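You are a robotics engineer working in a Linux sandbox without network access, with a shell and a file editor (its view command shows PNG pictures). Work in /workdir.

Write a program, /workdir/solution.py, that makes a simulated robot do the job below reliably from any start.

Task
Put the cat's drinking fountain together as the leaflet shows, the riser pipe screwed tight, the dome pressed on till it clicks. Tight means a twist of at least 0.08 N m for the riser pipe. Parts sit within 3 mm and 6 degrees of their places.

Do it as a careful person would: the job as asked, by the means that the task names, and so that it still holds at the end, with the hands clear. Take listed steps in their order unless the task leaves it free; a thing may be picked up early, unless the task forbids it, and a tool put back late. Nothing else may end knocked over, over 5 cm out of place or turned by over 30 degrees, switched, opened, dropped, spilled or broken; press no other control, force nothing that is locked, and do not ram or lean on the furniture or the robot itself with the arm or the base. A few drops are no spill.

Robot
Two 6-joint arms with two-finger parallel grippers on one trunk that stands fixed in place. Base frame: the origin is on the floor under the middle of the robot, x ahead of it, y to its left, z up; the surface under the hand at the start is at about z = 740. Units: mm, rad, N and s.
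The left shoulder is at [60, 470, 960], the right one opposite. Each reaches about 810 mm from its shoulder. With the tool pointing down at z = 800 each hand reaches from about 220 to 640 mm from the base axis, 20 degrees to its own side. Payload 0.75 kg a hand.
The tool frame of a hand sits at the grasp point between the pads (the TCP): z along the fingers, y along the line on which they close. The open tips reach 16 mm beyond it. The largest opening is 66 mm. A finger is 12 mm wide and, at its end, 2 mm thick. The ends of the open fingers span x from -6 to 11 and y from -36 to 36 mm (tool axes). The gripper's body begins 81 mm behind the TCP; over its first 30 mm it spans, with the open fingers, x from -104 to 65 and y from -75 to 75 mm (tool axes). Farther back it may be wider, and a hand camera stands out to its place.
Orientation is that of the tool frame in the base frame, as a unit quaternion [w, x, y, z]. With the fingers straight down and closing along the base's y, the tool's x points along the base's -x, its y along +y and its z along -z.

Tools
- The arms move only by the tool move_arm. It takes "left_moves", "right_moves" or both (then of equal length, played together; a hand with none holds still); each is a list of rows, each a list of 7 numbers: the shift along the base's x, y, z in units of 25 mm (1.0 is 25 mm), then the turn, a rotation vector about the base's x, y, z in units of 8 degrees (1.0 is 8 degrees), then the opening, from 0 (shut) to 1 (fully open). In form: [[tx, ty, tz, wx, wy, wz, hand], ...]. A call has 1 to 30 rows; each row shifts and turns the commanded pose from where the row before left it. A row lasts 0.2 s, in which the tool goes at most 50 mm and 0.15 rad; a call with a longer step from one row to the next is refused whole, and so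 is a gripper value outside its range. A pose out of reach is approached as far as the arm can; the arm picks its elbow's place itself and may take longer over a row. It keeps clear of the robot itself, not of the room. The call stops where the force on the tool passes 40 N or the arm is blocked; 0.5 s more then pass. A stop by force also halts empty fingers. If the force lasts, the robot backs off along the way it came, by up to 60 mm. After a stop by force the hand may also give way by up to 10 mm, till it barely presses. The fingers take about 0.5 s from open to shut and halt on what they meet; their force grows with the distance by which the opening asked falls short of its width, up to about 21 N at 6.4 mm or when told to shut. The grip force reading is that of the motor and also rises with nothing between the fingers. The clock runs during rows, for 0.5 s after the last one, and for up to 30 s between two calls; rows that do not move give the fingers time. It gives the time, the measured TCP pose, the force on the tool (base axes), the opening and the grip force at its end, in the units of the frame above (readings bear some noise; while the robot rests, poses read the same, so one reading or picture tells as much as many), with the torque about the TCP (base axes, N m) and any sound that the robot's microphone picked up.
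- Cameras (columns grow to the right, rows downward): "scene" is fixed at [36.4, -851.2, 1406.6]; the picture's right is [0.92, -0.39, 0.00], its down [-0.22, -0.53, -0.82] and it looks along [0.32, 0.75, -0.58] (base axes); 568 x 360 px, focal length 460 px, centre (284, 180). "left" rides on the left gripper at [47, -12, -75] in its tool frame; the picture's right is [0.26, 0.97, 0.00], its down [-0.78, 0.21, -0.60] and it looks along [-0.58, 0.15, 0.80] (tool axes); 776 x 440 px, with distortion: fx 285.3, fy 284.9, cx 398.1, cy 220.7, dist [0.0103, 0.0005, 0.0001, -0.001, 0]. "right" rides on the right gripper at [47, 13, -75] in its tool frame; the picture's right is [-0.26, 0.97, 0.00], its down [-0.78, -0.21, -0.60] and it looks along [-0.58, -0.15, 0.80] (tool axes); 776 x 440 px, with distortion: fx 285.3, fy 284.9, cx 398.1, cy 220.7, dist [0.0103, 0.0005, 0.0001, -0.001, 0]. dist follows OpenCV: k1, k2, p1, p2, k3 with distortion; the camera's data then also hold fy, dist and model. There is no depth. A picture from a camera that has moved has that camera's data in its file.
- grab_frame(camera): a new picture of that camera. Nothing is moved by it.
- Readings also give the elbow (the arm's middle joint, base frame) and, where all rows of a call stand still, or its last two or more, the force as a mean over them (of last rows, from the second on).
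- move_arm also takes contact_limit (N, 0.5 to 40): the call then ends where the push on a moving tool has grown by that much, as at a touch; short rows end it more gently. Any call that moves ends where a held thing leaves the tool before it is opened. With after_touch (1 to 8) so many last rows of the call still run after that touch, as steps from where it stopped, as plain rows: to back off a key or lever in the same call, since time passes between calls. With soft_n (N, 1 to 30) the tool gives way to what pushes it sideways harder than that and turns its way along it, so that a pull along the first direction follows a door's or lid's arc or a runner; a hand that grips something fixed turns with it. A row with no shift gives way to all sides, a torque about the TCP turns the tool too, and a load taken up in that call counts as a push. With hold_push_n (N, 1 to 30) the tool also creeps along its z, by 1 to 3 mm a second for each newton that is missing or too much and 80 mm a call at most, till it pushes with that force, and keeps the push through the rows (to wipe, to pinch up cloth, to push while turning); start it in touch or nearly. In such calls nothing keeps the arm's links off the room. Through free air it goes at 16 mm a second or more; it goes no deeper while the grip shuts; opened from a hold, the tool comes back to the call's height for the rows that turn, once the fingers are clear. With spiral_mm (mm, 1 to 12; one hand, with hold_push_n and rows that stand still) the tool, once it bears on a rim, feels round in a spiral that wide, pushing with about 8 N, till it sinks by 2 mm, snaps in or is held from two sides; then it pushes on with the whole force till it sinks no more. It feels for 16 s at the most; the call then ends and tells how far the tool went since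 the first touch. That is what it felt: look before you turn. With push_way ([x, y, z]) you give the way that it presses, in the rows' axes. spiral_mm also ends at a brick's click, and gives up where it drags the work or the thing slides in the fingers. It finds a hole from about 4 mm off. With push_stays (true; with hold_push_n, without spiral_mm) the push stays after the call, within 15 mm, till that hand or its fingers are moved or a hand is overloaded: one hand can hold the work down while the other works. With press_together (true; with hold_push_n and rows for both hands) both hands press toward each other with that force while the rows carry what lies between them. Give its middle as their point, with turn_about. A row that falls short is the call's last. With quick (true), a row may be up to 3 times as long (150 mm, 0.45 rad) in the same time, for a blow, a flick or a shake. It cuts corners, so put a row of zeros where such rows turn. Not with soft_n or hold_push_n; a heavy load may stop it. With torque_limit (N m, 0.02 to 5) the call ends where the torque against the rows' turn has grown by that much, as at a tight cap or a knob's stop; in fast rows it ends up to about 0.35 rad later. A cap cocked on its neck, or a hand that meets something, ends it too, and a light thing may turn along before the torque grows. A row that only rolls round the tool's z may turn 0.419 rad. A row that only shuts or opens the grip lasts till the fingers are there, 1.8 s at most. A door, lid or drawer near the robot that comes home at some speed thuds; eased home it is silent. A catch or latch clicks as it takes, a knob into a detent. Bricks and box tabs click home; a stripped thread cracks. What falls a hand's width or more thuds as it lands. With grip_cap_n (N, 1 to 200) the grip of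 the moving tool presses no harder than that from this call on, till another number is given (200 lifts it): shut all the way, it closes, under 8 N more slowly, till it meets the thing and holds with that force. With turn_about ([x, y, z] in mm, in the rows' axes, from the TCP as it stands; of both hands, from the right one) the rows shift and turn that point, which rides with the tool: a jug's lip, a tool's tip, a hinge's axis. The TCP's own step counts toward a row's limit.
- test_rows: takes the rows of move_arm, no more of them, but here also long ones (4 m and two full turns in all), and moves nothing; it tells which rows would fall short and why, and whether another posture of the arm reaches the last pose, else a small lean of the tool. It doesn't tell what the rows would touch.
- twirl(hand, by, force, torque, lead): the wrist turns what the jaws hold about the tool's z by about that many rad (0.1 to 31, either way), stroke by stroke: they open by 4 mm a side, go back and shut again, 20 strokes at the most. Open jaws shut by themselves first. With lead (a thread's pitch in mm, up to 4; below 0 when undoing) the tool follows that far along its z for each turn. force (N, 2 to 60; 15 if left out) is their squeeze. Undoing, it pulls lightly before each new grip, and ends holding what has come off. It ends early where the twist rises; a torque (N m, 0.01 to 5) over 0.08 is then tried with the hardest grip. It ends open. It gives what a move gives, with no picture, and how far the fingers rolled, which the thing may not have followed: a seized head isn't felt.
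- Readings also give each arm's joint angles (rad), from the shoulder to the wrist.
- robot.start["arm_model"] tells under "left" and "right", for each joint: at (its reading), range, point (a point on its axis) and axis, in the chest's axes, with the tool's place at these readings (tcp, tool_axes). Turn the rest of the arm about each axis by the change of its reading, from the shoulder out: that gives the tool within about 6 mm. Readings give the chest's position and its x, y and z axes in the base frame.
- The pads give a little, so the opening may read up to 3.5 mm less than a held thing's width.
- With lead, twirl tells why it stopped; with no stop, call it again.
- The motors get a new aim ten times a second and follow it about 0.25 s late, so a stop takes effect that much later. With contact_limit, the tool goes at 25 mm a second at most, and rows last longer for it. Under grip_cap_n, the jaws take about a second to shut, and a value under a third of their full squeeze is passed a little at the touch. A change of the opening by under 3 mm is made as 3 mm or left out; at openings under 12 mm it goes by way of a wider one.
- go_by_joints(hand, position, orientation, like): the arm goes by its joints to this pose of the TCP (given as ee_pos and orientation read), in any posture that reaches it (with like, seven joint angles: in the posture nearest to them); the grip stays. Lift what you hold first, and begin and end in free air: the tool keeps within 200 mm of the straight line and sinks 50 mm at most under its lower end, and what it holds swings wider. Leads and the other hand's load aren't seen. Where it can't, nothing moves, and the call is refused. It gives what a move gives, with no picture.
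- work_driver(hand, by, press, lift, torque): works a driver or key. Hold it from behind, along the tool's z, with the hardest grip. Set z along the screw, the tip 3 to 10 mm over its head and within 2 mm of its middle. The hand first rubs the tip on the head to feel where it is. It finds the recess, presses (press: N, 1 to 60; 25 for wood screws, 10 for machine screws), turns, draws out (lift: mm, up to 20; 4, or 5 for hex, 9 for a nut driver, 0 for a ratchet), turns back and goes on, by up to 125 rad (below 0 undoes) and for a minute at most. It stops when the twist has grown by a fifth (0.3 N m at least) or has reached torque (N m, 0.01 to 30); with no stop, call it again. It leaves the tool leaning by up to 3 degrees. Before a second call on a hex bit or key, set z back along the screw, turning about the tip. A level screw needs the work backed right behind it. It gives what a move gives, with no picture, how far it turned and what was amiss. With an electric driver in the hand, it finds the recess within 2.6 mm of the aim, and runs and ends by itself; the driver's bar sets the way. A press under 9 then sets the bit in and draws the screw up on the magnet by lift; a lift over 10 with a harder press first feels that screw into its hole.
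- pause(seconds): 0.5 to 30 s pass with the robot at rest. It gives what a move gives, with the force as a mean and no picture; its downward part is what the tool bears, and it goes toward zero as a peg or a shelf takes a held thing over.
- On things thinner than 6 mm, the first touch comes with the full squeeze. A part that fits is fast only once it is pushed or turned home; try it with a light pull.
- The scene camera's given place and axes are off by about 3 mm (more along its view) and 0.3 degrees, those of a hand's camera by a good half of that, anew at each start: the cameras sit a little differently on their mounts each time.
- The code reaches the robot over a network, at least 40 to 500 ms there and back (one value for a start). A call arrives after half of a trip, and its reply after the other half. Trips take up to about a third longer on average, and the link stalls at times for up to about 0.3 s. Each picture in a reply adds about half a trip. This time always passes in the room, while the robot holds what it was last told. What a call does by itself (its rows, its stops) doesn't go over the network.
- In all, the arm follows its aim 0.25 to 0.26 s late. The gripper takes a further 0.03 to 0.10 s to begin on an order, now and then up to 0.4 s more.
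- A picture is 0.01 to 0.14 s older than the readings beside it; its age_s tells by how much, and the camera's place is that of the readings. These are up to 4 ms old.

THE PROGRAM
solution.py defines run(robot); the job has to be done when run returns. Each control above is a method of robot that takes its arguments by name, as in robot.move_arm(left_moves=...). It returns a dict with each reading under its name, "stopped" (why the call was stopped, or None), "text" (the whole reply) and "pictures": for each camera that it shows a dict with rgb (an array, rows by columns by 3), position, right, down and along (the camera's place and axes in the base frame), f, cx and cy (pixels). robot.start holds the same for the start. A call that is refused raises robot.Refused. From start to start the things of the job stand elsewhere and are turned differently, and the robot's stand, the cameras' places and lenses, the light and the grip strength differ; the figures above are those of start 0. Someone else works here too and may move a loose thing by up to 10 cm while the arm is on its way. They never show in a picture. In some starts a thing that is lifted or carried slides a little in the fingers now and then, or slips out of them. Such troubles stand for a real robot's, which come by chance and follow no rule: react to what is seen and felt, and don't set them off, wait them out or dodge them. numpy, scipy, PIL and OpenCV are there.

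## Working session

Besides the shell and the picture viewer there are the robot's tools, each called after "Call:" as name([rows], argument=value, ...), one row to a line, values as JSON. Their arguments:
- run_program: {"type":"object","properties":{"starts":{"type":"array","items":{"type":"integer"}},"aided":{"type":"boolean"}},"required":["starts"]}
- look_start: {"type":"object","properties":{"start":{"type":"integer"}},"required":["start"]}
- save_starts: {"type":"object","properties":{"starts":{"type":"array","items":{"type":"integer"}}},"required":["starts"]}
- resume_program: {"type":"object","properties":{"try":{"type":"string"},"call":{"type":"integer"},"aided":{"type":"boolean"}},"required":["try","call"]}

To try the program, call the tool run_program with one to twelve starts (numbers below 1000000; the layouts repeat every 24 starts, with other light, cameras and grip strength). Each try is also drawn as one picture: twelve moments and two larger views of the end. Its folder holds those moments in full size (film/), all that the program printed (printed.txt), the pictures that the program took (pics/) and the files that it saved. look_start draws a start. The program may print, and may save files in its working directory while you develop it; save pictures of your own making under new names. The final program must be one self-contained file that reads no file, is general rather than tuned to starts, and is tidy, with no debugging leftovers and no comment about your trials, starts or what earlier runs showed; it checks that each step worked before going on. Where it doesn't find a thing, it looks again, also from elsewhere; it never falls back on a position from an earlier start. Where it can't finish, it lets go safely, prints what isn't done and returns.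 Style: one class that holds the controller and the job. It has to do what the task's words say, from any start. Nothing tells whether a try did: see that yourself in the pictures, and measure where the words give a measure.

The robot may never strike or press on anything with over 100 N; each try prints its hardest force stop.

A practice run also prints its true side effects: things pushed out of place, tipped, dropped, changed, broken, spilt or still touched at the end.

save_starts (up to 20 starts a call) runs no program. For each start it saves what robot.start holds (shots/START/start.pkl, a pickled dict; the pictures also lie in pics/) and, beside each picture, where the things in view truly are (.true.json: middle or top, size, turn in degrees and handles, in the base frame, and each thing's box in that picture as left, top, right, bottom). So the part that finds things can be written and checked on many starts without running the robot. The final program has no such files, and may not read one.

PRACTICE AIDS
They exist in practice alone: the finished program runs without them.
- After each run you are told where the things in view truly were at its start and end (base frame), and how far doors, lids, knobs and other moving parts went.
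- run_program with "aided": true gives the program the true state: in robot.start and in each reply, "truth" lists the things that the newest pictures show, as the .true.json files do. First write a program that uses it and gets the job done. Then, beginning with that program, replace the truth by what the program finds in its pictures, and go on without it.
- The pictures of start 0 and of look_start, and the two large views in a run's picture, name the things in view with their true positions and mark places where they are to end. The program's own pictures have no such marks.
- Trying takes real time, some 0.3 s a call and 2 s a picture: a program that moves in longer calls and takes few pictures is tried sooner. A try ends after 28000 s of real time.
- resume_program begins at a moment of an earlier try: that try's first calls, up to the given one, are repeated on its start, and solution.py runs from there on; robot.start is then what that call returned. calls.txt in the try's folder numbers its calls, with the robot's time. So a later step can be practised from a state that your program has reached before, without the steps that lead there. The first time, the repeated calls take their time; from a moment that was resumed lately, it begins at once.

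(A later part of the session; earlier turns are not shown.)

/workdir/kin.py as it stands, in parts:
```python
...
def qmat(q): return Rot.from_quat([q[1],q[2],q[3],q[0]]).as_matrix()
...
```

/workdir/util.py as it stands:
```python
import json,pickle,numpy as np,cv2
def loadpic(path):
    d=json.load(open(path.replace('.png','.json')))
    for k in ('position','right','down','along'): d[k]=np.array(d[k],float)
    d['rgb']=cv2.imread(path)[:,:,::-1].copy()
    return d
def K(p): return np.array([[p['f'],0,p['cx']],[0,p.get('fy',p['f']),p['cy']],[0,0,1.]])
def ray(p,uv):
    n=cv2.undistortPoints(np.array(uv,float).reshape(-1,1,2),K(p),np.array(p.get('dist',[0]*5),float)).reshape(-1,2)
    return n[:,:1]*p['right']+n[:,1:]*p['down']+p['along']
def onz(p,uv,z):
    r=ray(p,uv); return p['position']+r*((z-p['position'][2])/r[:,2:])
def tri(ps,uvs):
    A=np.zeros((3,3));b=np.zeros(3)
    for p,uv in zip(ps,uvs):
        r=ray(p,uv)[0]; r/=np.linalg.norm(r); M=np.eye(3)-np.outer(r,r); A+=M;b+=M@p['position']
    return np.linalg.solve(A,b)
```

View /workdir/pics/m.png

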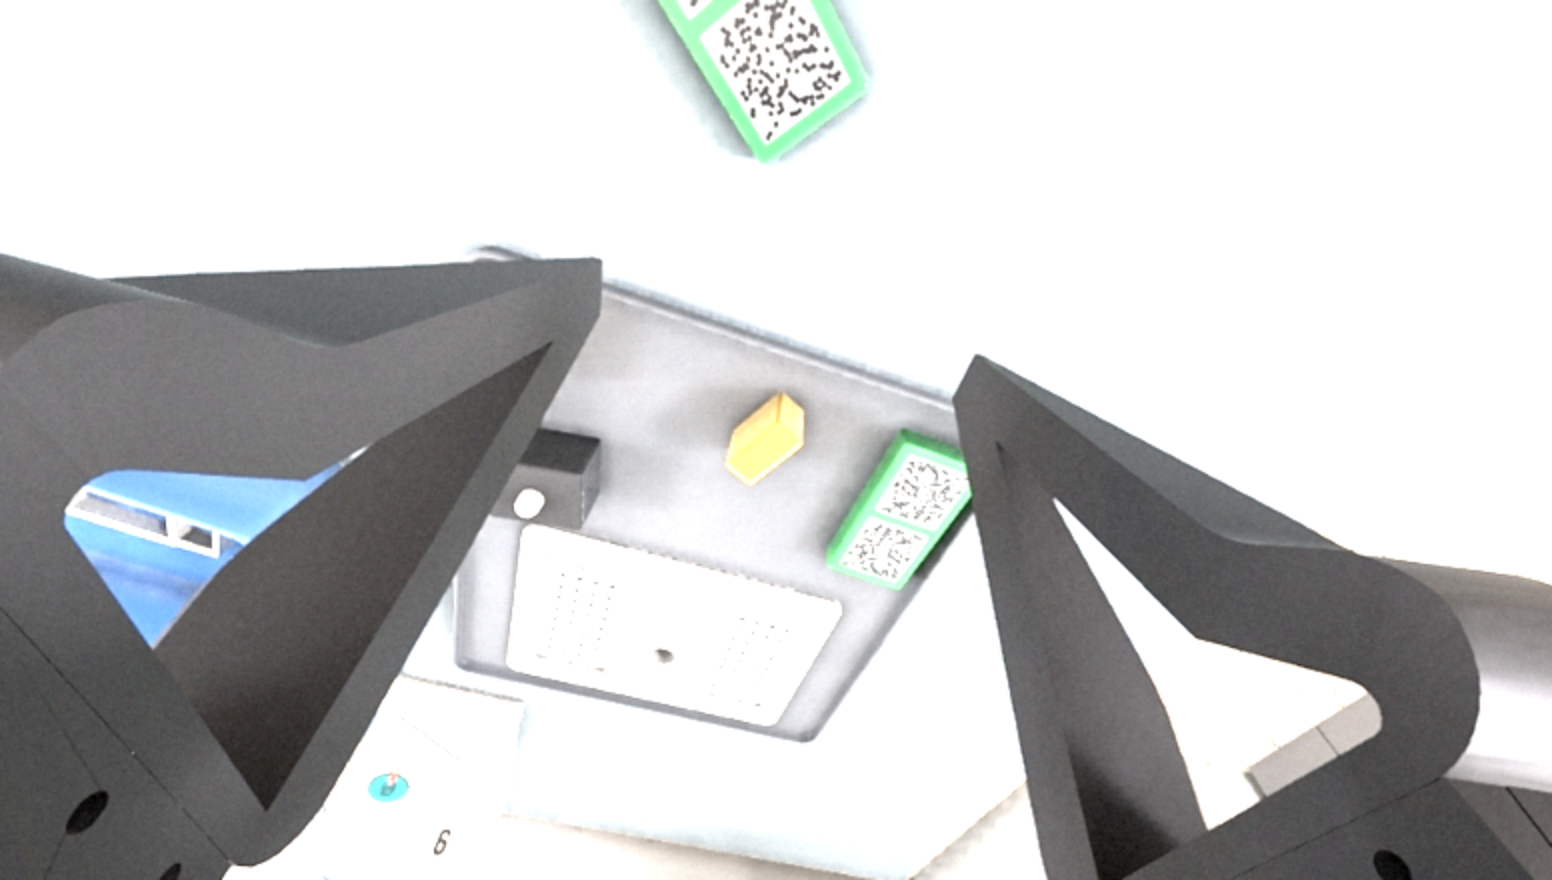

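```bash
cd /workdir
cat > vis.py <<'E'
import numpy as np, cv2
from scipy.spatial import ConvexHull
from scipy.spatial.transform import Rotation as Rot

def pose(p=(0,0,0),R=None):
    T=np.eye(4); T[:3,3]=p
    if R is not None: T[:3,:3]=R
    return T
def rot(v): return Rot.from_rotvec(v).as_matrix()
def rotvec(R): return Rot.from_matrix(R).as_rotvec()
def flat(x,y,z,yaw=0.): return pose((x,y,z),rot([0,0,yaw]))
def inv(T): return pose(-T[:3,:3].T@T[:3,3],T[:3,:3].T)
def apply(T,P): return np.asarray(P,float)@T[:3,:3].T+T[:3,3]
def nudge(T,d): return pose(T[:3,3]+d[:3],rot(d[3:])@T[:3,:3])
def diff(A,B): return np.r_[A[:3,3]-B[:3,3],rotvec(A[:3,:3]@B[:3,:3].T)]

CH={'light':(.34,.33,.33),'red':(1,0,0),'blue':(-1,0,1),'yellow':(.5,.5,-1),'green':(-.5,1,-.5),'orange':(1,-.5,-.5),'teal':(-1,.5,.5)}
def mkview(p):
    return dict(T=pose(p['position'],Rot.from_matrix(np.array([p['right'],p['down'],p['along']]).T).as_matrix()),f=np.array([p['f'],p.get('fy',p['f'])]),c=np.array([p['cx'],p['cy']])-0.5,dist=np.array(p.get('dist',np.zeros(5)),float),rgb=np.asarray(p['rgb'],np.float32),ch={})
def channel(v,name):
    if name not in v['ch']: v['ch'][name]=cv2.GaussianBlur(v['rgb']@np.float32(CH[name]),(0,0),0.7)
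    return v['ch'][name]
def project(v,X):
    n=X[...,:2]/np.maximum(X[...,2:],1.); n=np.clip(n,-4,4); x,y=n[...,0],n[...,1]; k1,k2,p1,p2,k3=v['dist']; r=x*x+y*y; g=1+r*(k1+r*(k2+r*k3))
    return np.stack([x*g+2*p1*x*y+p2*(r+2*x*x),y*g+p1*(r+2*y*y)+2*p2*x*y],-1)*v['f']+v['c']
def sample(img,uv):
    s=uv.shape[:-1]; m=uv.reshape(s[0],-1,2).astype(np.float32)
    return cv2.remap(img,m,None,cv2.INTER_LINEAR,borderMode=cv2.BORDER_REPLICATE).reshape(s+img.shape[2:])

def ring(r,z,n=48,at=(0,0)):
    a=np.arange(n)*2*np.pi/n; return np.c_[at[0]+r*np.cos(a),at[1]+r*np.sin(a),np.full(n,z)]
def rect(w,d,z,r=0.,at=(0,0)):
    out=[]
    for k,(sx,sy) in enumerate(((1,1),(-1,1),(-1,-1),(1,-1))):
        a=(k+np.linspace(0,1,6 if r else 1))*np.pi/2
        out.append(np.c_[at[0]+sx*(w/2-r)+r*np.cos(a),at[1]+sy*(d/2-r)+r*np.sin(a),np.full(len(a),z)])
    return np.vstack(out)
def block(w,d,z0,z1,r=0.,at=(0,0),bevel=0.):
    if not bevel: return np.vstack([rect(w,d,z0,r,at),rect(w,d,z1,r,at)])
    out=[]
    for a in np.linspace(0,np.pi/2,4):
        s,h=bevel*(1-np.cos(a)),bevel*(1-np.sin(a))
        out+=[rect(w-2*s,d-2*s,z,max(r-s,.01),at) for z in (z0+h,z1-h)]
    return np.vstack(out)
def lathe(*profile): return np.vstack([ring(r,z) for r,z in profile])
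def planes(P): return np.unique(np.round(ConvexHull(P).equations,3),axis=0)

def hidden(P,eye,solids,margin):
    out=np.zeros(len(P),bool)
    for E in solids:
        a=E[:,:3]@eye+E[:,3]-margin; b=(P-eye)@E[:,:3].T; b[np.abs(b)<1e-9]=1e-9
        t=-a/b; out|=np.where(b<0,t,0).max(1)<np.where(b>0,t,1).min(1).clip(None,1)
    return out

def outline(v,shape,C,step=4.):
    """C: object in camera. Returns list of (curve index, i, j, t, n2d)."""
    out=[]
    for k,(P,ch,sign,hull) in enumerate(shape['curves']):
        X=apply(C,P)
        if X[:,2].min()<-150 or X[:,2].max()<20: continue
        if hull:
            if X[:,2].min()<5:
                continue
            i=cv2.convexHull((X[:,:2]/X[:,2:]).astype(np.float32),returnPoints=False,clockwise=True)[:,0]
        else: i=np.arange(len(P))
        j=np.roll(i,-1); z=np.maximum(X[:,2],40)
        L=np.linalg.norm(X[i,:2]/z[i,None]-X[j,:2]/z[j,None],axis=1)*v['f'][0]; cum=np.r_[0,np.cumsum(L)]
        n=max(10,int(cum[-1]/step)); s=(np.arange(n)+.5)*cum[-1]/n; e=np.searchsorted(cum,s)-1; t=(s-cum[e])/L[e]
        t=t/z[j[e]]/(t/z[j[e]]+(1-t)/z[i[e]])
        out.append(np.c_[np.full(n,k),i[e],j[e],t])
    return np.vstack(out) if out else np.zeros((0,4))
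def points(shape,S):
    A=np.zeros((len(S),3));B=A.copy()
    for k in np.unique(S[:,0]).astype(int):
        m=S[:,0]==k; P=shape['curves'][k][0]; A[m]=P[S[m,1].astype(int)]; B[m]=P[S[m,2].astype(int)]
    d=B-A; return A+d*S[:,3:],d/np.linalg.norm(d,axis=1,keepdims=True)
def measure(v,shape,T,R,others=(),step=4.):
    """returns samples S, points P, normals n, target uv, weight"""
    C=inv(v['T'])@T; S=outline(v,shape,C,step); P,D=points(shape,S); X=apply(C,P); uv=project(v,X)
    t=project(v,apply(C,P+.05*D))-uv; t/=np.linalg.norm(t,axis=1,keepdims=True)+1e-12; n=np.c_[t[:,1],-t[:,0]]
    h,w=v['rgb'].shape[:2]; ok=(X[:,2]>25)&(uv>3).all(1)&(uv<[w-4,h-4]).all(1)
    ok[ok]=~hidden(P[ok],inv(C)[:3,3],shape['solids'],-.6)
    for sol,To,margin in others:
        if ok.any(): M=inv(To); ok[ok]=~hidden(apply(M@T,P[ok]),apply(M,v['T'][:3,3]),sol,margin)
    S,P,uv,t,n=S[ok],P[ok],uv[ok],t[ok],n[ok]
    off=np.zeros(len(S)); g=np.zeros(len(S)); s=np.arange(-R-1.5,R+1.6,.5)
    for k in np.unique(S[:,0]).astype(int):
        m=S[:,0]==k; _,ch,sign,_=shape['curves'][k]
        q=uv[m,None,None]+s[None,:,None,None]*n[m,None,None]+np.array([-1.,0,1])[None,None,:,None]*t[m,None,None]
        pr=sample(channel(v,ch),q).mean(2); d=(pr[:,4:]-pr[:,:-4])/2; d=d*sign if sign else np.abs(d); ss=s[2:-2]
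        peak=(d[:,1:-1]>=d[:,:-2])&(d[:,1:-1]>d[:,2:])
        sc=np.where(peak,d[:,1:-1],0)*np.exp(-.5*(ss[1:-1]/(.7*R))**2); b=sc.argmax(1)+1; r=np.arange(len(b))
        a0,a1,a2=d[r,b-1],d[r,b],d[r,b+1]
        off[m]=ss[b]+.25*((a0-a2)/np.minimum(a0-2*a1+a2,-1e-6)).clip(-1,1); g[m]=np.where(sc.max(1)>0,a1,0)
    return S,P,n,uv+off[:,None]*n,g,off
def dots(v,shape,T,others=()):
    if 'dots' not in shape: return np.zeros(0,int),np.zeros((0,2)),np.zeros(0)
    P=shape['dots']; C=inv(v['T'])@T; X=apply(C,P); uv=project(v,X); h,w=v['rgb'].shape[:2]
    ok=(X[:,2]>25)&(uv>8).all(1)&(uv<[w-9,h-9]).all(1)
    ok[ok]=~hidden(P[ok],inv(C)[:3,3],shape['solids'],-.3)
    for sol,To,margin in others:
        if ok.any(): M=inv(To); ok[ok]=~hidden(apply(M@T,P[ok]),apply(M,v['T'][:3,3]),sol,margin+3)
    idx=np.nonzero(ok)[0]
    if not len(idx): return idx,np.zeros((0,2)),np.zeros(0)
    a=np.linspace(-4.5,4.5,13); G=np.stack(np.meshgrid(a,a,[0.]),-1).reshape(-1,3); G=G[np.linalg.norm(G,axis=1)<=4.51]; Q=P[idx].copy()
    for _ in range(3):
        I=sample(channel(v,'light'),project(v,apply(C,Q[:,None]+G))); hi=np.percentile(I,60,axis=1)[:,None]; lo=I.min(1,keepdims=True)
        W=np.maximum(.6*hi+.4*lo-I,0)+1e-9; Q+=W@G/W.sum(1,keepdims=True)
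    spread=np.sqrt((W*(G**2).sum(1)).sum(1)/W.sum(1))
    return idx,project(v,apply(C,Q)),(hi-lo)[:,0]*(spread<2.3)
def draw(im,v,shape,T,others=(),R=3,sc=1):
    S,P,n,m,g,off=measure(v,shape,T,R,others); uv=m-off[:,None]*n
    for u,gg,o in zip(uv,g,off): cv2.circle(im,tuple(np.round(((u+.5)*sc-.5)*8).astype(int)),8,(0,255,0) if gg>3 and abs(o)<1 else (255,0,0),-1,cv2.LINE_AA,3)
    if 'dots' in shape:
        for u in project(v,apply(inv(v['T'])@T,shape['dots'])): cv2.circle(im,tuple(np.round(((u+.5)*sc-.5)*8).astype(int)),8,(255,0,255),-1,cv2.LINE_AA,3)

FINGER=[np.array([(9.3,0,16),(.5,0,16),(9.3,2,16),(.5,2,16),(-22.5,6.5,-54),(-22.5,26,-54),(21.6,4.4,-39.6),(21.6,22,-39.6),(-22,7,-64),(18,8,-64),(-22,26,-64),(18,26,-64)]),
        np.array([(x,y,z) for x,z in ((20,-37),(26,-41),(28.5,-48),(26,-55),(19,-59),(10,-80),(-22,-80),(0,-40)) for y in (6,27)])]
FINGERP=[planes(f*[1,s,1]) for s in (1,-1) for f in FINGER]
def fingers(Th,gap,margin=2.):
    return [(FINGERP[:2],Th@pose((0,gap/2,0)),margin),(FINGERP[2:],Th@pose((0,-gap/2,0)),margin)]
E
cat > shapes.py <<'E'
from vis import *
PAR=dict(
 basin=dict(r=12.,t=3.,pw=46.,pd=38.,fw=18.,fd=36.,fx=35.,cz=13.,fz=13.,W=200.,D=150.,bev=3.),
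 deck=dict(r=8.,th=3.,hr=15.,hi=9.,hz=17.,px=50.,dx=10.,dy=10.,pw=47.,pd=92.,pz=8.,pt=2.,W=189.,D=139.),
 dish=dict(r=3.,hr=14.,hi=8.8,hz=26.,fz=10.,px=80.,dy=14.,wz=20.,W=200.,D=150.,z0=6.),
 pump=dict(h=32.,sr=5.,st=4.,bev=1.5,W=44.,D=36.),
 foam=dict(bev=2.5,W=16.,D=34.,H=30.),
 filter=dict(bev=1.5,ww=37.,wd=38.,wy=21.,W=45.,D=90.,H=15.),
 spacer=dict(r=13.3,ri=8.8,H=22.),
 saucer=dict(r=42.,z0=3.,z1=6.,hr=13.,hi=8.6,H=18.),
 pipe=dict(r=8.,r2=6.,z1=85.,ri=3.,H=95.),
 dome=dict(r=20.,z1=9.,ri=2.,rt=5.,H=22.),
)
def make(kind,solids=True,**o):
    p=type('P',(),{**PAR[kind],**o}); cur=[]; sol=[]; sh={}
    def loop(P,ch,s): cur.append((P,ch,s,False))
    def hull(P,ch,s): cur.append((P,ch,s,True))
    if kind=='basin':
        loop(rect(p.pw,p.pd,p.cz),'red',-1); loop(rect(p.pw+2*p.t,p.pd+2*p.t,p.cz),'red',1)
        for s in (1,-1):
            loop(rect(p.fw,p.fd,p.fz,at=(s*p.fx,0)),'red',-1); loop(rect(p.fw+2*p.t,p.fd+2*p.t,p.fz,at=(s*p.fx,0)),'red',1)
            sol+=[block(2.5,140,0,62,at=(s*98.7,0)),block(190,2.5,0,62,at=(0,s*73.7)),block(2,p.pd+2*p.t,0,p.cz+1,at=(s*(p.pw/2+p.t),0)) if 0 else block(8,110,0,40,at=(s*94,0))]
        hull(np.vstack([rect(p.W,p.D,62,p.r),rect(p.W,p.D,p.bev,p.r),rect(p.W-2*p.bev,p.D-2*p.bev,0,p.r-p.bev)]),'blue',1)
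    if kind=='deck':
        loop(rect(p.W,p.D,p.th,p.r),'red',1); loop(ring(p.hi,p.hz),'light',-1)
        sh['dots']=np.array([(s*p.px+(i-1.5)*p.dx,(j-3.5)*p.dy,p.th) for s in (1,-1) for i in range(4) for j in range(8)])
        for s in (1,-1):
            loop(rect(p.pw,p.pd,p.pz,at=(s*p.px,0)),'light',-1); loop(rect(p.pw+2*p.pt,p.pd+2*p.pt,p.pz,at=(s*p.px,0)),'light',1)
        loop(ring(p.hr,p.hz),'light',1)
        sol=[block(p.W,p.D,0,p.th,p.r),lathe((p.hr,0),(p.hr,p.hz))]
    if kind=='dish':
        loop(rect(p.W,p.D,p.wz,p.r),'light',1); loop(ring(p.hi,p.hz),'light',-1); loop(ring(p.hr,p.hz),'light',1)
        sh['dots']=np.array([(s*p.px,(j-3.5)*p.dy,p.fz) for s in (1,-1) for j in range(8)])
        sol=[lathe((p.hr,0),(p.hr,p.hz))]
    if kind=='pump':
        B=block(p.W,p.D,0,p.h,p.bev,bevel=p.bev); hull(B,'light',-1); S=lathe((p.sr,p.h),(p.sr,40),(p.st,41)); hull(S,'light',1); sol=[B,S]
    if kind=='foam':
        B=block(p.W,p.D,0,p.H,p.bev,bevel=p.bev); hull(B,'yellow',1); sol=[B]
    if kind=='filter':
        B=block(p.W,p.D,0,p.H,p.bev,bevel=p.bev); hull(B,'green',1); sol=[B]
        for s in (1,-1): loop(rect(p.ww,p.wd,p.H,at=(0,s*p.wy)),'green',-1)
    if kind=='spacer':
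        B=lathe((p.r,0),(p.r,p.H)); loop(ring(p.r,p.H),'light',1); loop(ring(p.ri,p.H),'light',-1); sol=[B]
    if kind=='saucer':
        B=lathe((p.r,p.z0),(p.r,p.z1)); hull(B,'teal',1); loop(ring(p.hi,p.H),'teal',-1); loop(ring(p.hr,p.H),'light',1); sol=[lathe((p.hr,0),(p.hr,p.H))]
    if kind=='pipe':
        B=lathe((p.r,0),(p.r,p.z1)); S=lathe((p.r2,p.z1-8),(p.r2,p.H-.7),(p.r2-.7,p.H)); hull(B,'orange',1); hull(S,'orange',1); loop(ring(p.ri,p.H),'red',-1); sol=[B,S]
    if kind=='dome':
        B=lathe((p.r,0),*[(p.rt+(p.r-p.rt)*np.cos(a),p.z1+(p.H-p.z1)*np.sin(a)) for a in np.linspace(0,np.pi/2,8)]); hull(B,'teal',1); loop(ring(p.ri,p.H),'light',-1); sol=[B]
    sh['curves']=cur; sh['solids']=[planes(s) for s in sol] if solids else []
    return sh
NAMES={'fountain basin':'basin','water pump':'pump','foam block':'foam','filter deck':'deck','carbon filter':'filter','drinking dish':'dish','spacer':'spacer','cascade saucer':'saucer','riser pipe':'pipe','bubbler dome':'dome'}
def truepose(t): return flat(t['centre'][0],t['centre'][1],t['foot_top_z'][0],np.radians(t['yaw']))
E
cat > t1.py <<'E'
import pickle,sys
from shapes import *
from kin import qmat
from PIL import Image
L=pickle.load(open('runs/006_start0/log.pkl','rb'))
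ims=[]
for k in (1,2,4,6,17,18):
    l=L[k]; h=list(l['pictures'])[0]; v=mkview(l['pictures'][h]); r=l['reading']; Th=pose(r[h+'_ee_pos'],qmat(r[h+'_orientation']))
    im=v['rgb'].astype('u1').copy()
    for t in l['truth']:
        if t['name'] in NAMES: draw(im,v,make(NAMES[t['name']]),truepose(t),fingers(Th,66))
    ims.append(im)
Image.fromarray(np.vstack([np.hstack(ims[i:i+2]) for i in (0,2,4)])).save('pics/m.png')
E
python3 t1.py
```

```text
(no output)
```

View /workdir/pics/m.png

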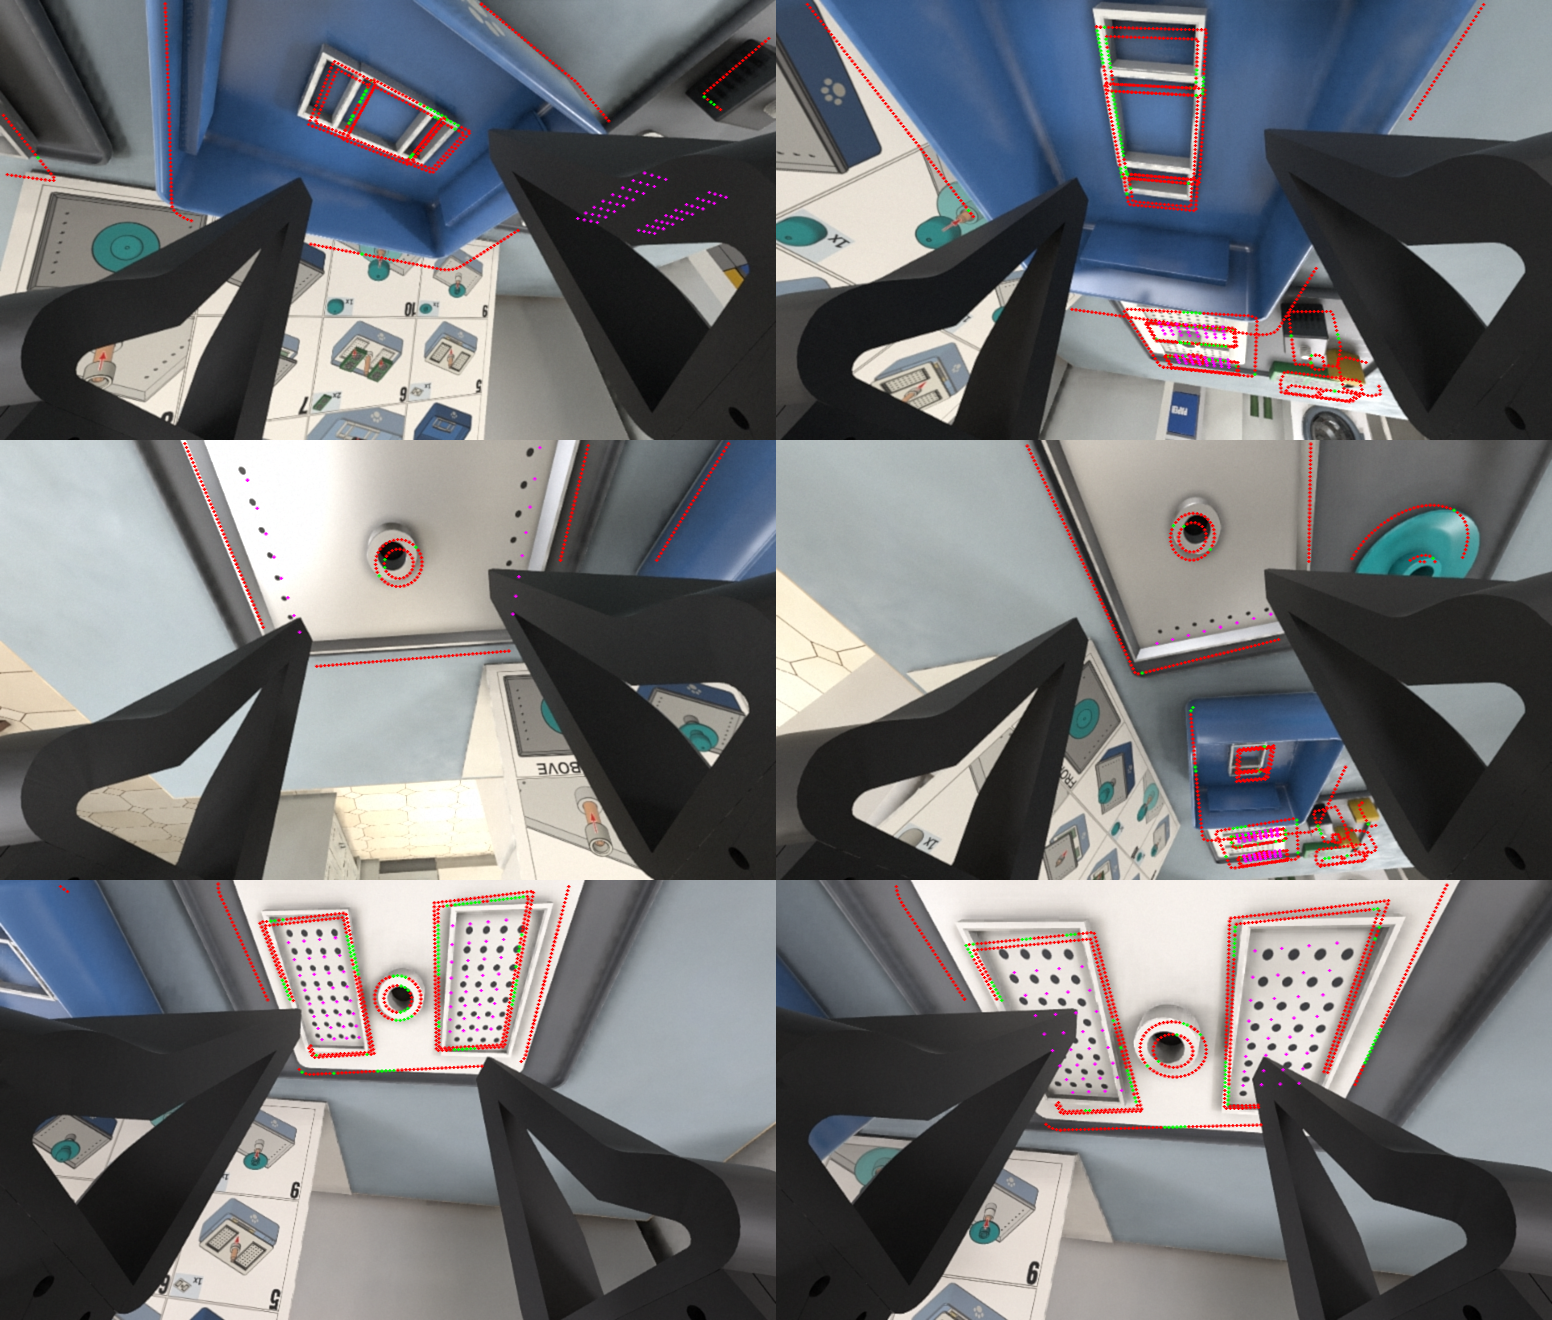

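```bash
cd /workdir; cat >> vis.py <<'E'

def rows(v,W,n,about):
    """derivative of n.uv by a shift and a turn (about a point) of world points W"""
    X=apply(inv(v['T']),W); a=n*v['f']/X[:,2:]; g=np.c_[a,-(a*X[:,:2]).sum(1)/X[:,2]]@v['T'][:3,:3].T
    return np.c_[g,np.cross(W-about,g)]
def slide(v,items,occ,span=30,turns=(-.06,-.03,0,.03,.06)):
    """coarse search for the camera's turn"""
    U=[];N=[];G=[]; grads={}
    for sh,T in items:
        S,P,n,m,g,off=measure(v,sh,T,1,occ,6.)
        for k in np.unique(S[:,0]).astype(int):
            _,ch,sign,_=sh['curves'][k]; i=S[:,0]==k
            if ch not in grads:
                b=cv2.GaussianBlur(channel(v,ch),(0,0),1.8); gr=np.dstack([cv2.Sobel(b,cv2.CV_32F,1,0)/8,cv2.Sobel(b,cv2.CV_32F,0,1)/8]); grads[ch]=gr/np.sqrt((gr**2).sum(2,keepdims=True)+9)
            G.append((ch,apply(inv(v['T'])@T,P[i]),n[i]*sign))
    if not G: return v['T']
    a=np.arange(-span,span+1,3)/v['f'][0]; Wv=np.stack(np.meshgrid(a,a,turns),-1).reshape(-1,3); Rs=rot(Wv); sc=np.zeros(len(Wv))
    for ch,X,n in G:
        sc+=(sample(grads[ch],project(v,np.einsum('kij,nj->kni',Rs,X)))*n).sum((1,2))
    return v['T']@pose(R=Rs[sc.argmax()].T)
def fit(v,items,camsig,occ=lambda Tc:[],radii=(10,7,5,4,3,2,2),usedots=True):
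    """items: list of [shape,T,sigma6]; refines v['T'] and item poses"""
    T0=[v['T'].copy()]+[it[1].copy() for it in items]; Ts=[t.copy() for t in T0]; sig=np.concatenate([camsig]+[it[2] for it in items]); n=len(sig)
    for R in radii:
        obs=[]; v['T']=Ts[0]; o=occ(Ts[0])
        for k,it in enumerate(items,1):
            others=o+[(jt[0]['solids'],Ts[j],1.) for j,jt in enumerate(items,1) if j!=k]
            S,P,nn,m,g,off=measure(v,it[0],Ts[k],R,others); w=np.clip((g-1.5)/6,0,1)
            if R<=4 and usedots:
                i,md,c=dots(v,it[0],Ts[k],others); wd=np.clip((c-10)/25,0,1)
                for e in np.eye(2):
                    if len(i): P=np.vstack([P,it[0]['dots'][i]]); nn=np.vstack([nn,np.tile(e,(len(i),1))]); m=np.vstack([m,md]); w=np.r_[w,wd*3]
            obs.append((P,nn,m,w))
        for c in (1.5*R,R,max(.7*R,1.5)):
            v['T']=Ts[0]; H=np.diag(1/sig**2); b=-np.concatenate([diff(a,a0) for a,a0 in zip(Ts,T0)])/sig**2; qual=[]
            for k,(P,nn,m,w) in enumerate(obs,1):
                W=apply(Ts[k],P); r=((m-project(v,apply(inv(Ts[0]),W)))*nn).sum(1); ww=w*np.maximum(1-(r/c)**2,0)**2/(.5*R)**2
                J=np.zeros((len(P),n)); J[:,:6]=-rows(v,W,nn,Ts[0][:3,3]); J[:,6*k:6*k+6]=rows(v,W,nn,Ts[k][:3,3])
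                H+=J.T@(J*ww[:,None]); b+=J.T@(ww*r); qual.append((len(P),float(((np.abs(r)<1)&(w>.2)).mean()) if len(P) else 0))
            d=np.linalg.solve(H,b); Ts=[nudge(t,d[6*k:6*k+6]) for k,t in enumerate(Ts)]
    v['T']=Ts[0]
    return Ts[1:],qual,np.linalg.inv(H)
E
cat > data.py <<'E'
import pickle
from shapes import *
from kin import qmat
def views006():
    L=pickle.load(open('runs/006_start0/log.pkl','rb')); out=[]
    for l in L:
        h=list(l['pictures'])[0]; out.append(mk(l['pictures'][h],l['reading'],h))
    return out
def mk(p,r,h):
    v=mkview(p); v['hand']=h; v['reading']=r; v['Th']=pose(r[h+'_ee_pos'],qmat(r[h+'_orientation'])); v['mount']=inv(v['Th'])@v['T']; v['T0']=v['T'].copy(); v['gap']=r[h+'_finger_gap']; return v
def views007(s):
    L=pickle.load(open(f'runs/007_start{s}/log.pkl','rb'))
    return [mk(r['pics'][h],r,h) for r in L[8:] if 'pics' in r for h in ('left','right')]
def truth(s):
    import json; th={}
    for c in ['scene','left','right']:
        for t in json.load(open(f'shots/{s%24}/pics/000_{c}.true.json'))['things']:
            if t['name'] in NAMES: th[(t['name'],tuple(t['centre']))]=(NAMES[t['name']],truepose(t))
    return list(th.values())
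def occl(v,margin=3.): return lambda Tc: fingers(Tc@inv(v['mount']),v['gap'],margin)
E
cat > t2.py <<'E'
from data import *
from PIL import Image
import util
np.set_printoptions(precision=1,suppress=True,linewidth=200)
V=views006(); tr=truth(0); TP=dict(tr)
def sub(sh,idx): return dict(curves=[sh['curves'][i] for i in idx],solids=sh['solids'])
def back(v,uv,T,z):
    n=cv2.undistortPoints(np.array(uv,float).reshape(-1,1,2),np.array([[v['f'][0],0,v['c'][0]],[0,v['f'][1],v['c'][1]],[0,0,1]]),v['dist']).reshape(-1,2)
    C=inv(T)@v['T']; r=np.c_[n,np.ones(len(n))]@C[:3,:3].T; return C[:3,3]+r*((z-C[2,3])/r[:,2:])
def ortho(v,T,z,w,d,s):
    g=np.stack(np.meshgrid(np.arange(-w,w,1/s),np.arange(d,-d,-1/s),[z]),-1)[:,:,0]
    im=sample(v['rgb'],project(v,apply(inv(v['T'])@T,g))).astype('u1').copy()
    for x in range(-w,w,10): cv2.line(im,(int((x+w)*s),0),(int((x+w)*s),im.shape[0]),(255,0,0) if x%50==0 else (255,160,0),1)
    for y in range(-d,d,10): cv2.line(im,(0,int((y+d)*s)),(im.shape[1],int((y+d)*s)),(255,0,0) if (d-y-d)%50==0 else (255,160,0),1)
    return im
if __name__=='__main__':
  ims=[]
  for k,kind,z,w,d,s in ((0,'basin',13,70,40,5.5),(1,'basin',13,70,40,5.5),(17,'deck',3,100,80,3.85),(6,'dish',10,100,80,3.85)):
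    v=V[k]; its=[]
    for kd,T in tr:
        sh=make(kd)
        if kd=='basin': sh=sub(sh,[6])
        if kd=='deck': sh=sub(sh,[0,1])
        if kd=='dish': sh=sub(sh,[0,1,2])
        its.append([sh,T,np.array([.3,.3,.01,1e-4,1e-4,.005])])
    v['T']=slide(v,[i[:2] for i in its],occl(v)(v['T']))
    Ts,q,C=fit(v,its,np.array([8,8,8,.05,.05,.05]),occl(v),radii=(14,12,10,7,5,4,3,3,2))
    print(k,diff(v['T'],v['T0'])*[1,1,1,57,57,57],[(t[0],a,round(b,2)) for t,(a,b) in zip(tr,q) if a])
    ims.append(ortho(v,TP[kind],z,w,d,s)[:,:770])
  Image.fromarray(np.vstack([np.hstack(ims[:2]),np.hstack(ims[2:])])).save('pics/m.png')
E
time python3 t2.py
```

```text
0 [-2.2  0.5  1.4  1.2 -2.   2. ] [('basin', 136, 0.76), ('pump', 64, 0.95), ('foam', 4, 1.0), ('foam', 15, 1.0), ('dish', 70, 0.66)]
1 [-3.   0.3  1.   1.3 -2.2  1.8] [('basin', 149, 0.81), ('pump', 31, 0.87), ('dish', 17, 0.59)]
17 [ 1.5  4.7  1.6 -3.6  1.3  3.4] [('deck', 139, 0.94)]
6 [-0.6  1.   3.6  1.1 -1.9  2.3] [('basin', 78, 0.97), ('pump', 28, 0.46), ('foam', 19, 0.95), ('foam', 11, 0.45), ('deck', 40, 0.68), ('filter', 51, 0.49), ('dish', 179, 0.78), ('saucer', 39, 0.05)]
real	0m2.642s
user	0m2.878s
sys	0m0.299s
```

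View /workdir/pics/m.png

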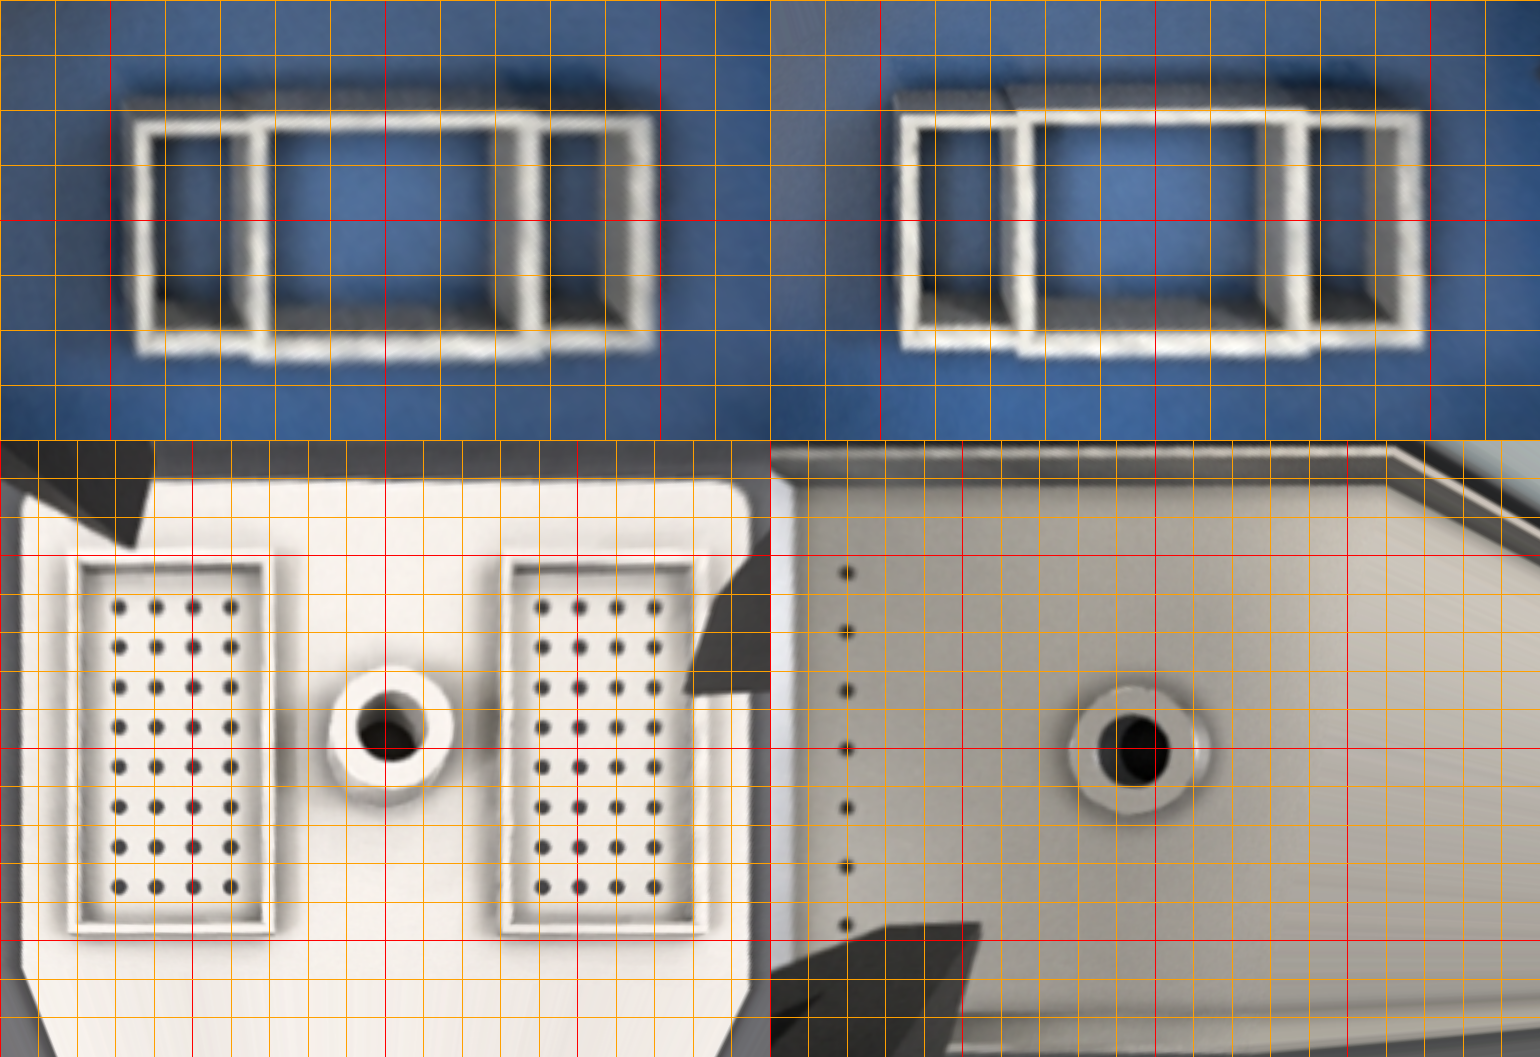

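```bash
cd /workdir; sed -i "s/px=50.,dx=10.,dy=10.,/px=55.,dx=9.7,dy=10.4,/; s/px=80.,dy=14.,/px=80.,dy=15.,/; s/(j-3.5)\*p.dy,p.fz) for s in (1,-1) for j in range(8)/(j-3)*p.dy,p.fz) for s in (1,-1) for j in range(7)/; s/hr=15.,hi=9.,hz=17./hr=15.,hi=8.8,hz=17./; s/dish=dict(r=3.,hr=14./dish=dict(r=3.,hr=15./" shapes.py
cat > ba.py <<'E'
from data import *
import shapes,json,os
np.set_printoptions(precision=1,suppress=True,linewidth=200)
def sub(sh,idx): return dict(curves=[sh['curves'][i] for i in idx],solids=sh['solids'])
def locate(v,tr,SHP):
    its=[]
    for kd,T in tr:
        sh=SHP[kd]
        if kd=='basin': sh=sub(sh,[6])
        if kd=='deck': sh=sub(sh,[0,1])
        if kd=='dish': sh=sub(sh,[0,1])
        its.append([sh,T,np.array([.3,.3,.01,1e-4,1e-4,.005])])
    v['T']=slide(v,[i[:2] for i in its],occl(v)(v['T']),span=36,turns=np.arange(-.09,.1,.03))
    fit(v,its,np.array([8,8,8,.05,.05,.05]),occl(v),radii=(12,8,5,4))
    its=[[SHP[kd],T,np.array([.3,.3,.01,1e-4,1e-4,.005])] for kd,T in tr]
    return fit(v,its,np.array([8,8,8,.05,.05,.05]),occl(v),radii=(4,3,3,2))
if __name__=='__main__':
    SHP={k:make(k) for k in PAR}
    out=[]
    for s,V in ((0,views006()),(0,views007(0)),(6,views007(6))):
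        tr=[(k,T) for k,T in truth(s) if not (k in('foam','filter') and T[2,3]<742)]
        for i,v in enumerate(V):
            Ts,q,C=locate(v,tr,SHP); n=sum(a for a,b in q); good=sum(a*b for a,b in q)/max(n,1)
            if i%4==0 or good<.6: print(s,i,v['hand'],diff(v['T'],v['T0'])*[1,1,1,57,57,57],n,round(good,2))
            v['ch']={}; v['good']=good; v['n']=n; v['start']=s; v['rgb']=v['rgb'].astype('u1'); out.append(v)
    pickle.dump(out,open('located.pkl','wb'))
E
time python3 ba.py
```

```text
0 0 right [ 1.   3.4  3.7  0.5 -0.9  1.8] 531 0.72
0 3 right [-3.9 -1.3  3.2  1.5 -1.5  2.6] 577 0.49
0 4 right [-5.5  0.8  2.4  0.2 -2.8  2.5] 236 0.79
0 6 right [-0.6 -0.   3.8  1.1 -1.9  2.3] 709 0.55
0 8 right [-2.  -2.9 -2.2  1.2 -2.6  1.1] 310 0.85
0 10 right [-13.9  -0.6 -13.1   0.3  -5.5   2.6] 393 0.58
0 12 right [-1.7  0.2 -0.6  1.3 -1.8  2. ] 520 0.65
0 16 left [ 0.9  6.2  1.3 -3.1  2.2  4.8] 715 0.64
0 20 left [ 2.2  2.2  3.5 -2.7  1.2  5.1] 771 0.66
0 0 left [ 2.9  0.3  4.7 -2.5  2.1  4.4] 589 0.85
0 1 right [-6.8 -2.3 -3.9  2.  -1.8  2.5] 325 0.58
0 4 left [ 4.   1.   5.6 -3.   1.3  4.1] 459 0.8
0 8 left [ 2.7 -0.9  5.8 -2.6  2.   4.7] 536 0.83
0 12 left [ 2.   4.1  2.  -3.6  0.5  3. ] 472 0.84
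0 16 left [ 3.   2.6  2.8 -3.3  1.2  3.8] 605 0.83
0 20 left [ 3.4  6.3  1.1 -3.7  1.3  3.2] 564 0.87
0 24 left [ 3.9  1.9  5.  -3.1  1.4  4.2] 472 0.85
0 27 right [-1.3  4.   4.1  1.  -0.7  2. ] 566 0.58
0 28 left [ 2.3  2.6  4.3 -3.   2.2  4.3] 794 0.73
0 32 left [ 3.9  1.4  5.4 -2.6  0.7  3.8] 309 0.9
0 36 left [ 3.2  3.7  2.2 -3.7  1.   3.3] 524 0.86
0 37 right [17.9  9.   2.6 -1.1 -1.   1.8] 485 0.41
0 40 left [ 4.6  3.6  4.1 -3.1  2.   3.1] 763 0.81
0 44 left [ 3.8  0.8  4.1 -2.7  2.   3.7] 716 0.88
0 48 left [ 6.1  4.9  5.1 -3.2  1.9  3.1] 679 0.82
0 52 left [ 5.1  1.7  5.2 -2.8  1.4  4. ] 497 0.84
6 0 left [-0.8 -4.4  0.2  2.2 -2.2 -2.1] 690 0.83
6 1 right [-20.    2.7 -16.9   0.1  -6.    1.5] 250 0.48
6 4 left [ 1.  -7.   2.9  4.  -0.6 -1.7] 703 0.76
6 8 left [-0.4 -8.1  1.4  2.9 -1.3 -2. ] 843 0.82
6 12 left [ 1.5 -8.   0.4  4.1 -0.3 -0.6] 509 0.91
6 16 left [ 0.2 -5.7  2.4  3.9 -0.7 -1.4] 834 0.79
6 20 left [-0.8 -7.1  0.4  3.8 -1.2 -0.8] 779 0.85
6 24 left [ 0.9 -3.2  2.2  3.  -0.3 -2.1] 656 0.82
6 28 left [-1.5 -6.9  0.6  2.6 -1.7 -2.5] 1131 0.73
6 32 left [ 2.1 -8.1  1.1  4.4 -0.2 -1.3] 451 0.89
6 36 left [ 2.  -6.8  0.9  3.7 -0.3 -0.9] 559 0.94
6 40 left [-0.1 -8.  -1.8  3.5 -1.6 -0.6] 889 0.81
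6 44 left [-0.4 -6.1 -1.   2.8 -2.1 -1.2] 1086 0.83
6 48 left [ 1.7 -8.1 -2.1  3.8 -1.1 -0.4] 870 0.8
6 52 left [ 1.5 -5.7 -0.6  3.4 -0.9 -1.4] 658 0.86
real	0m49.935s
user	1m5.994s
sys	0m2.877s
```

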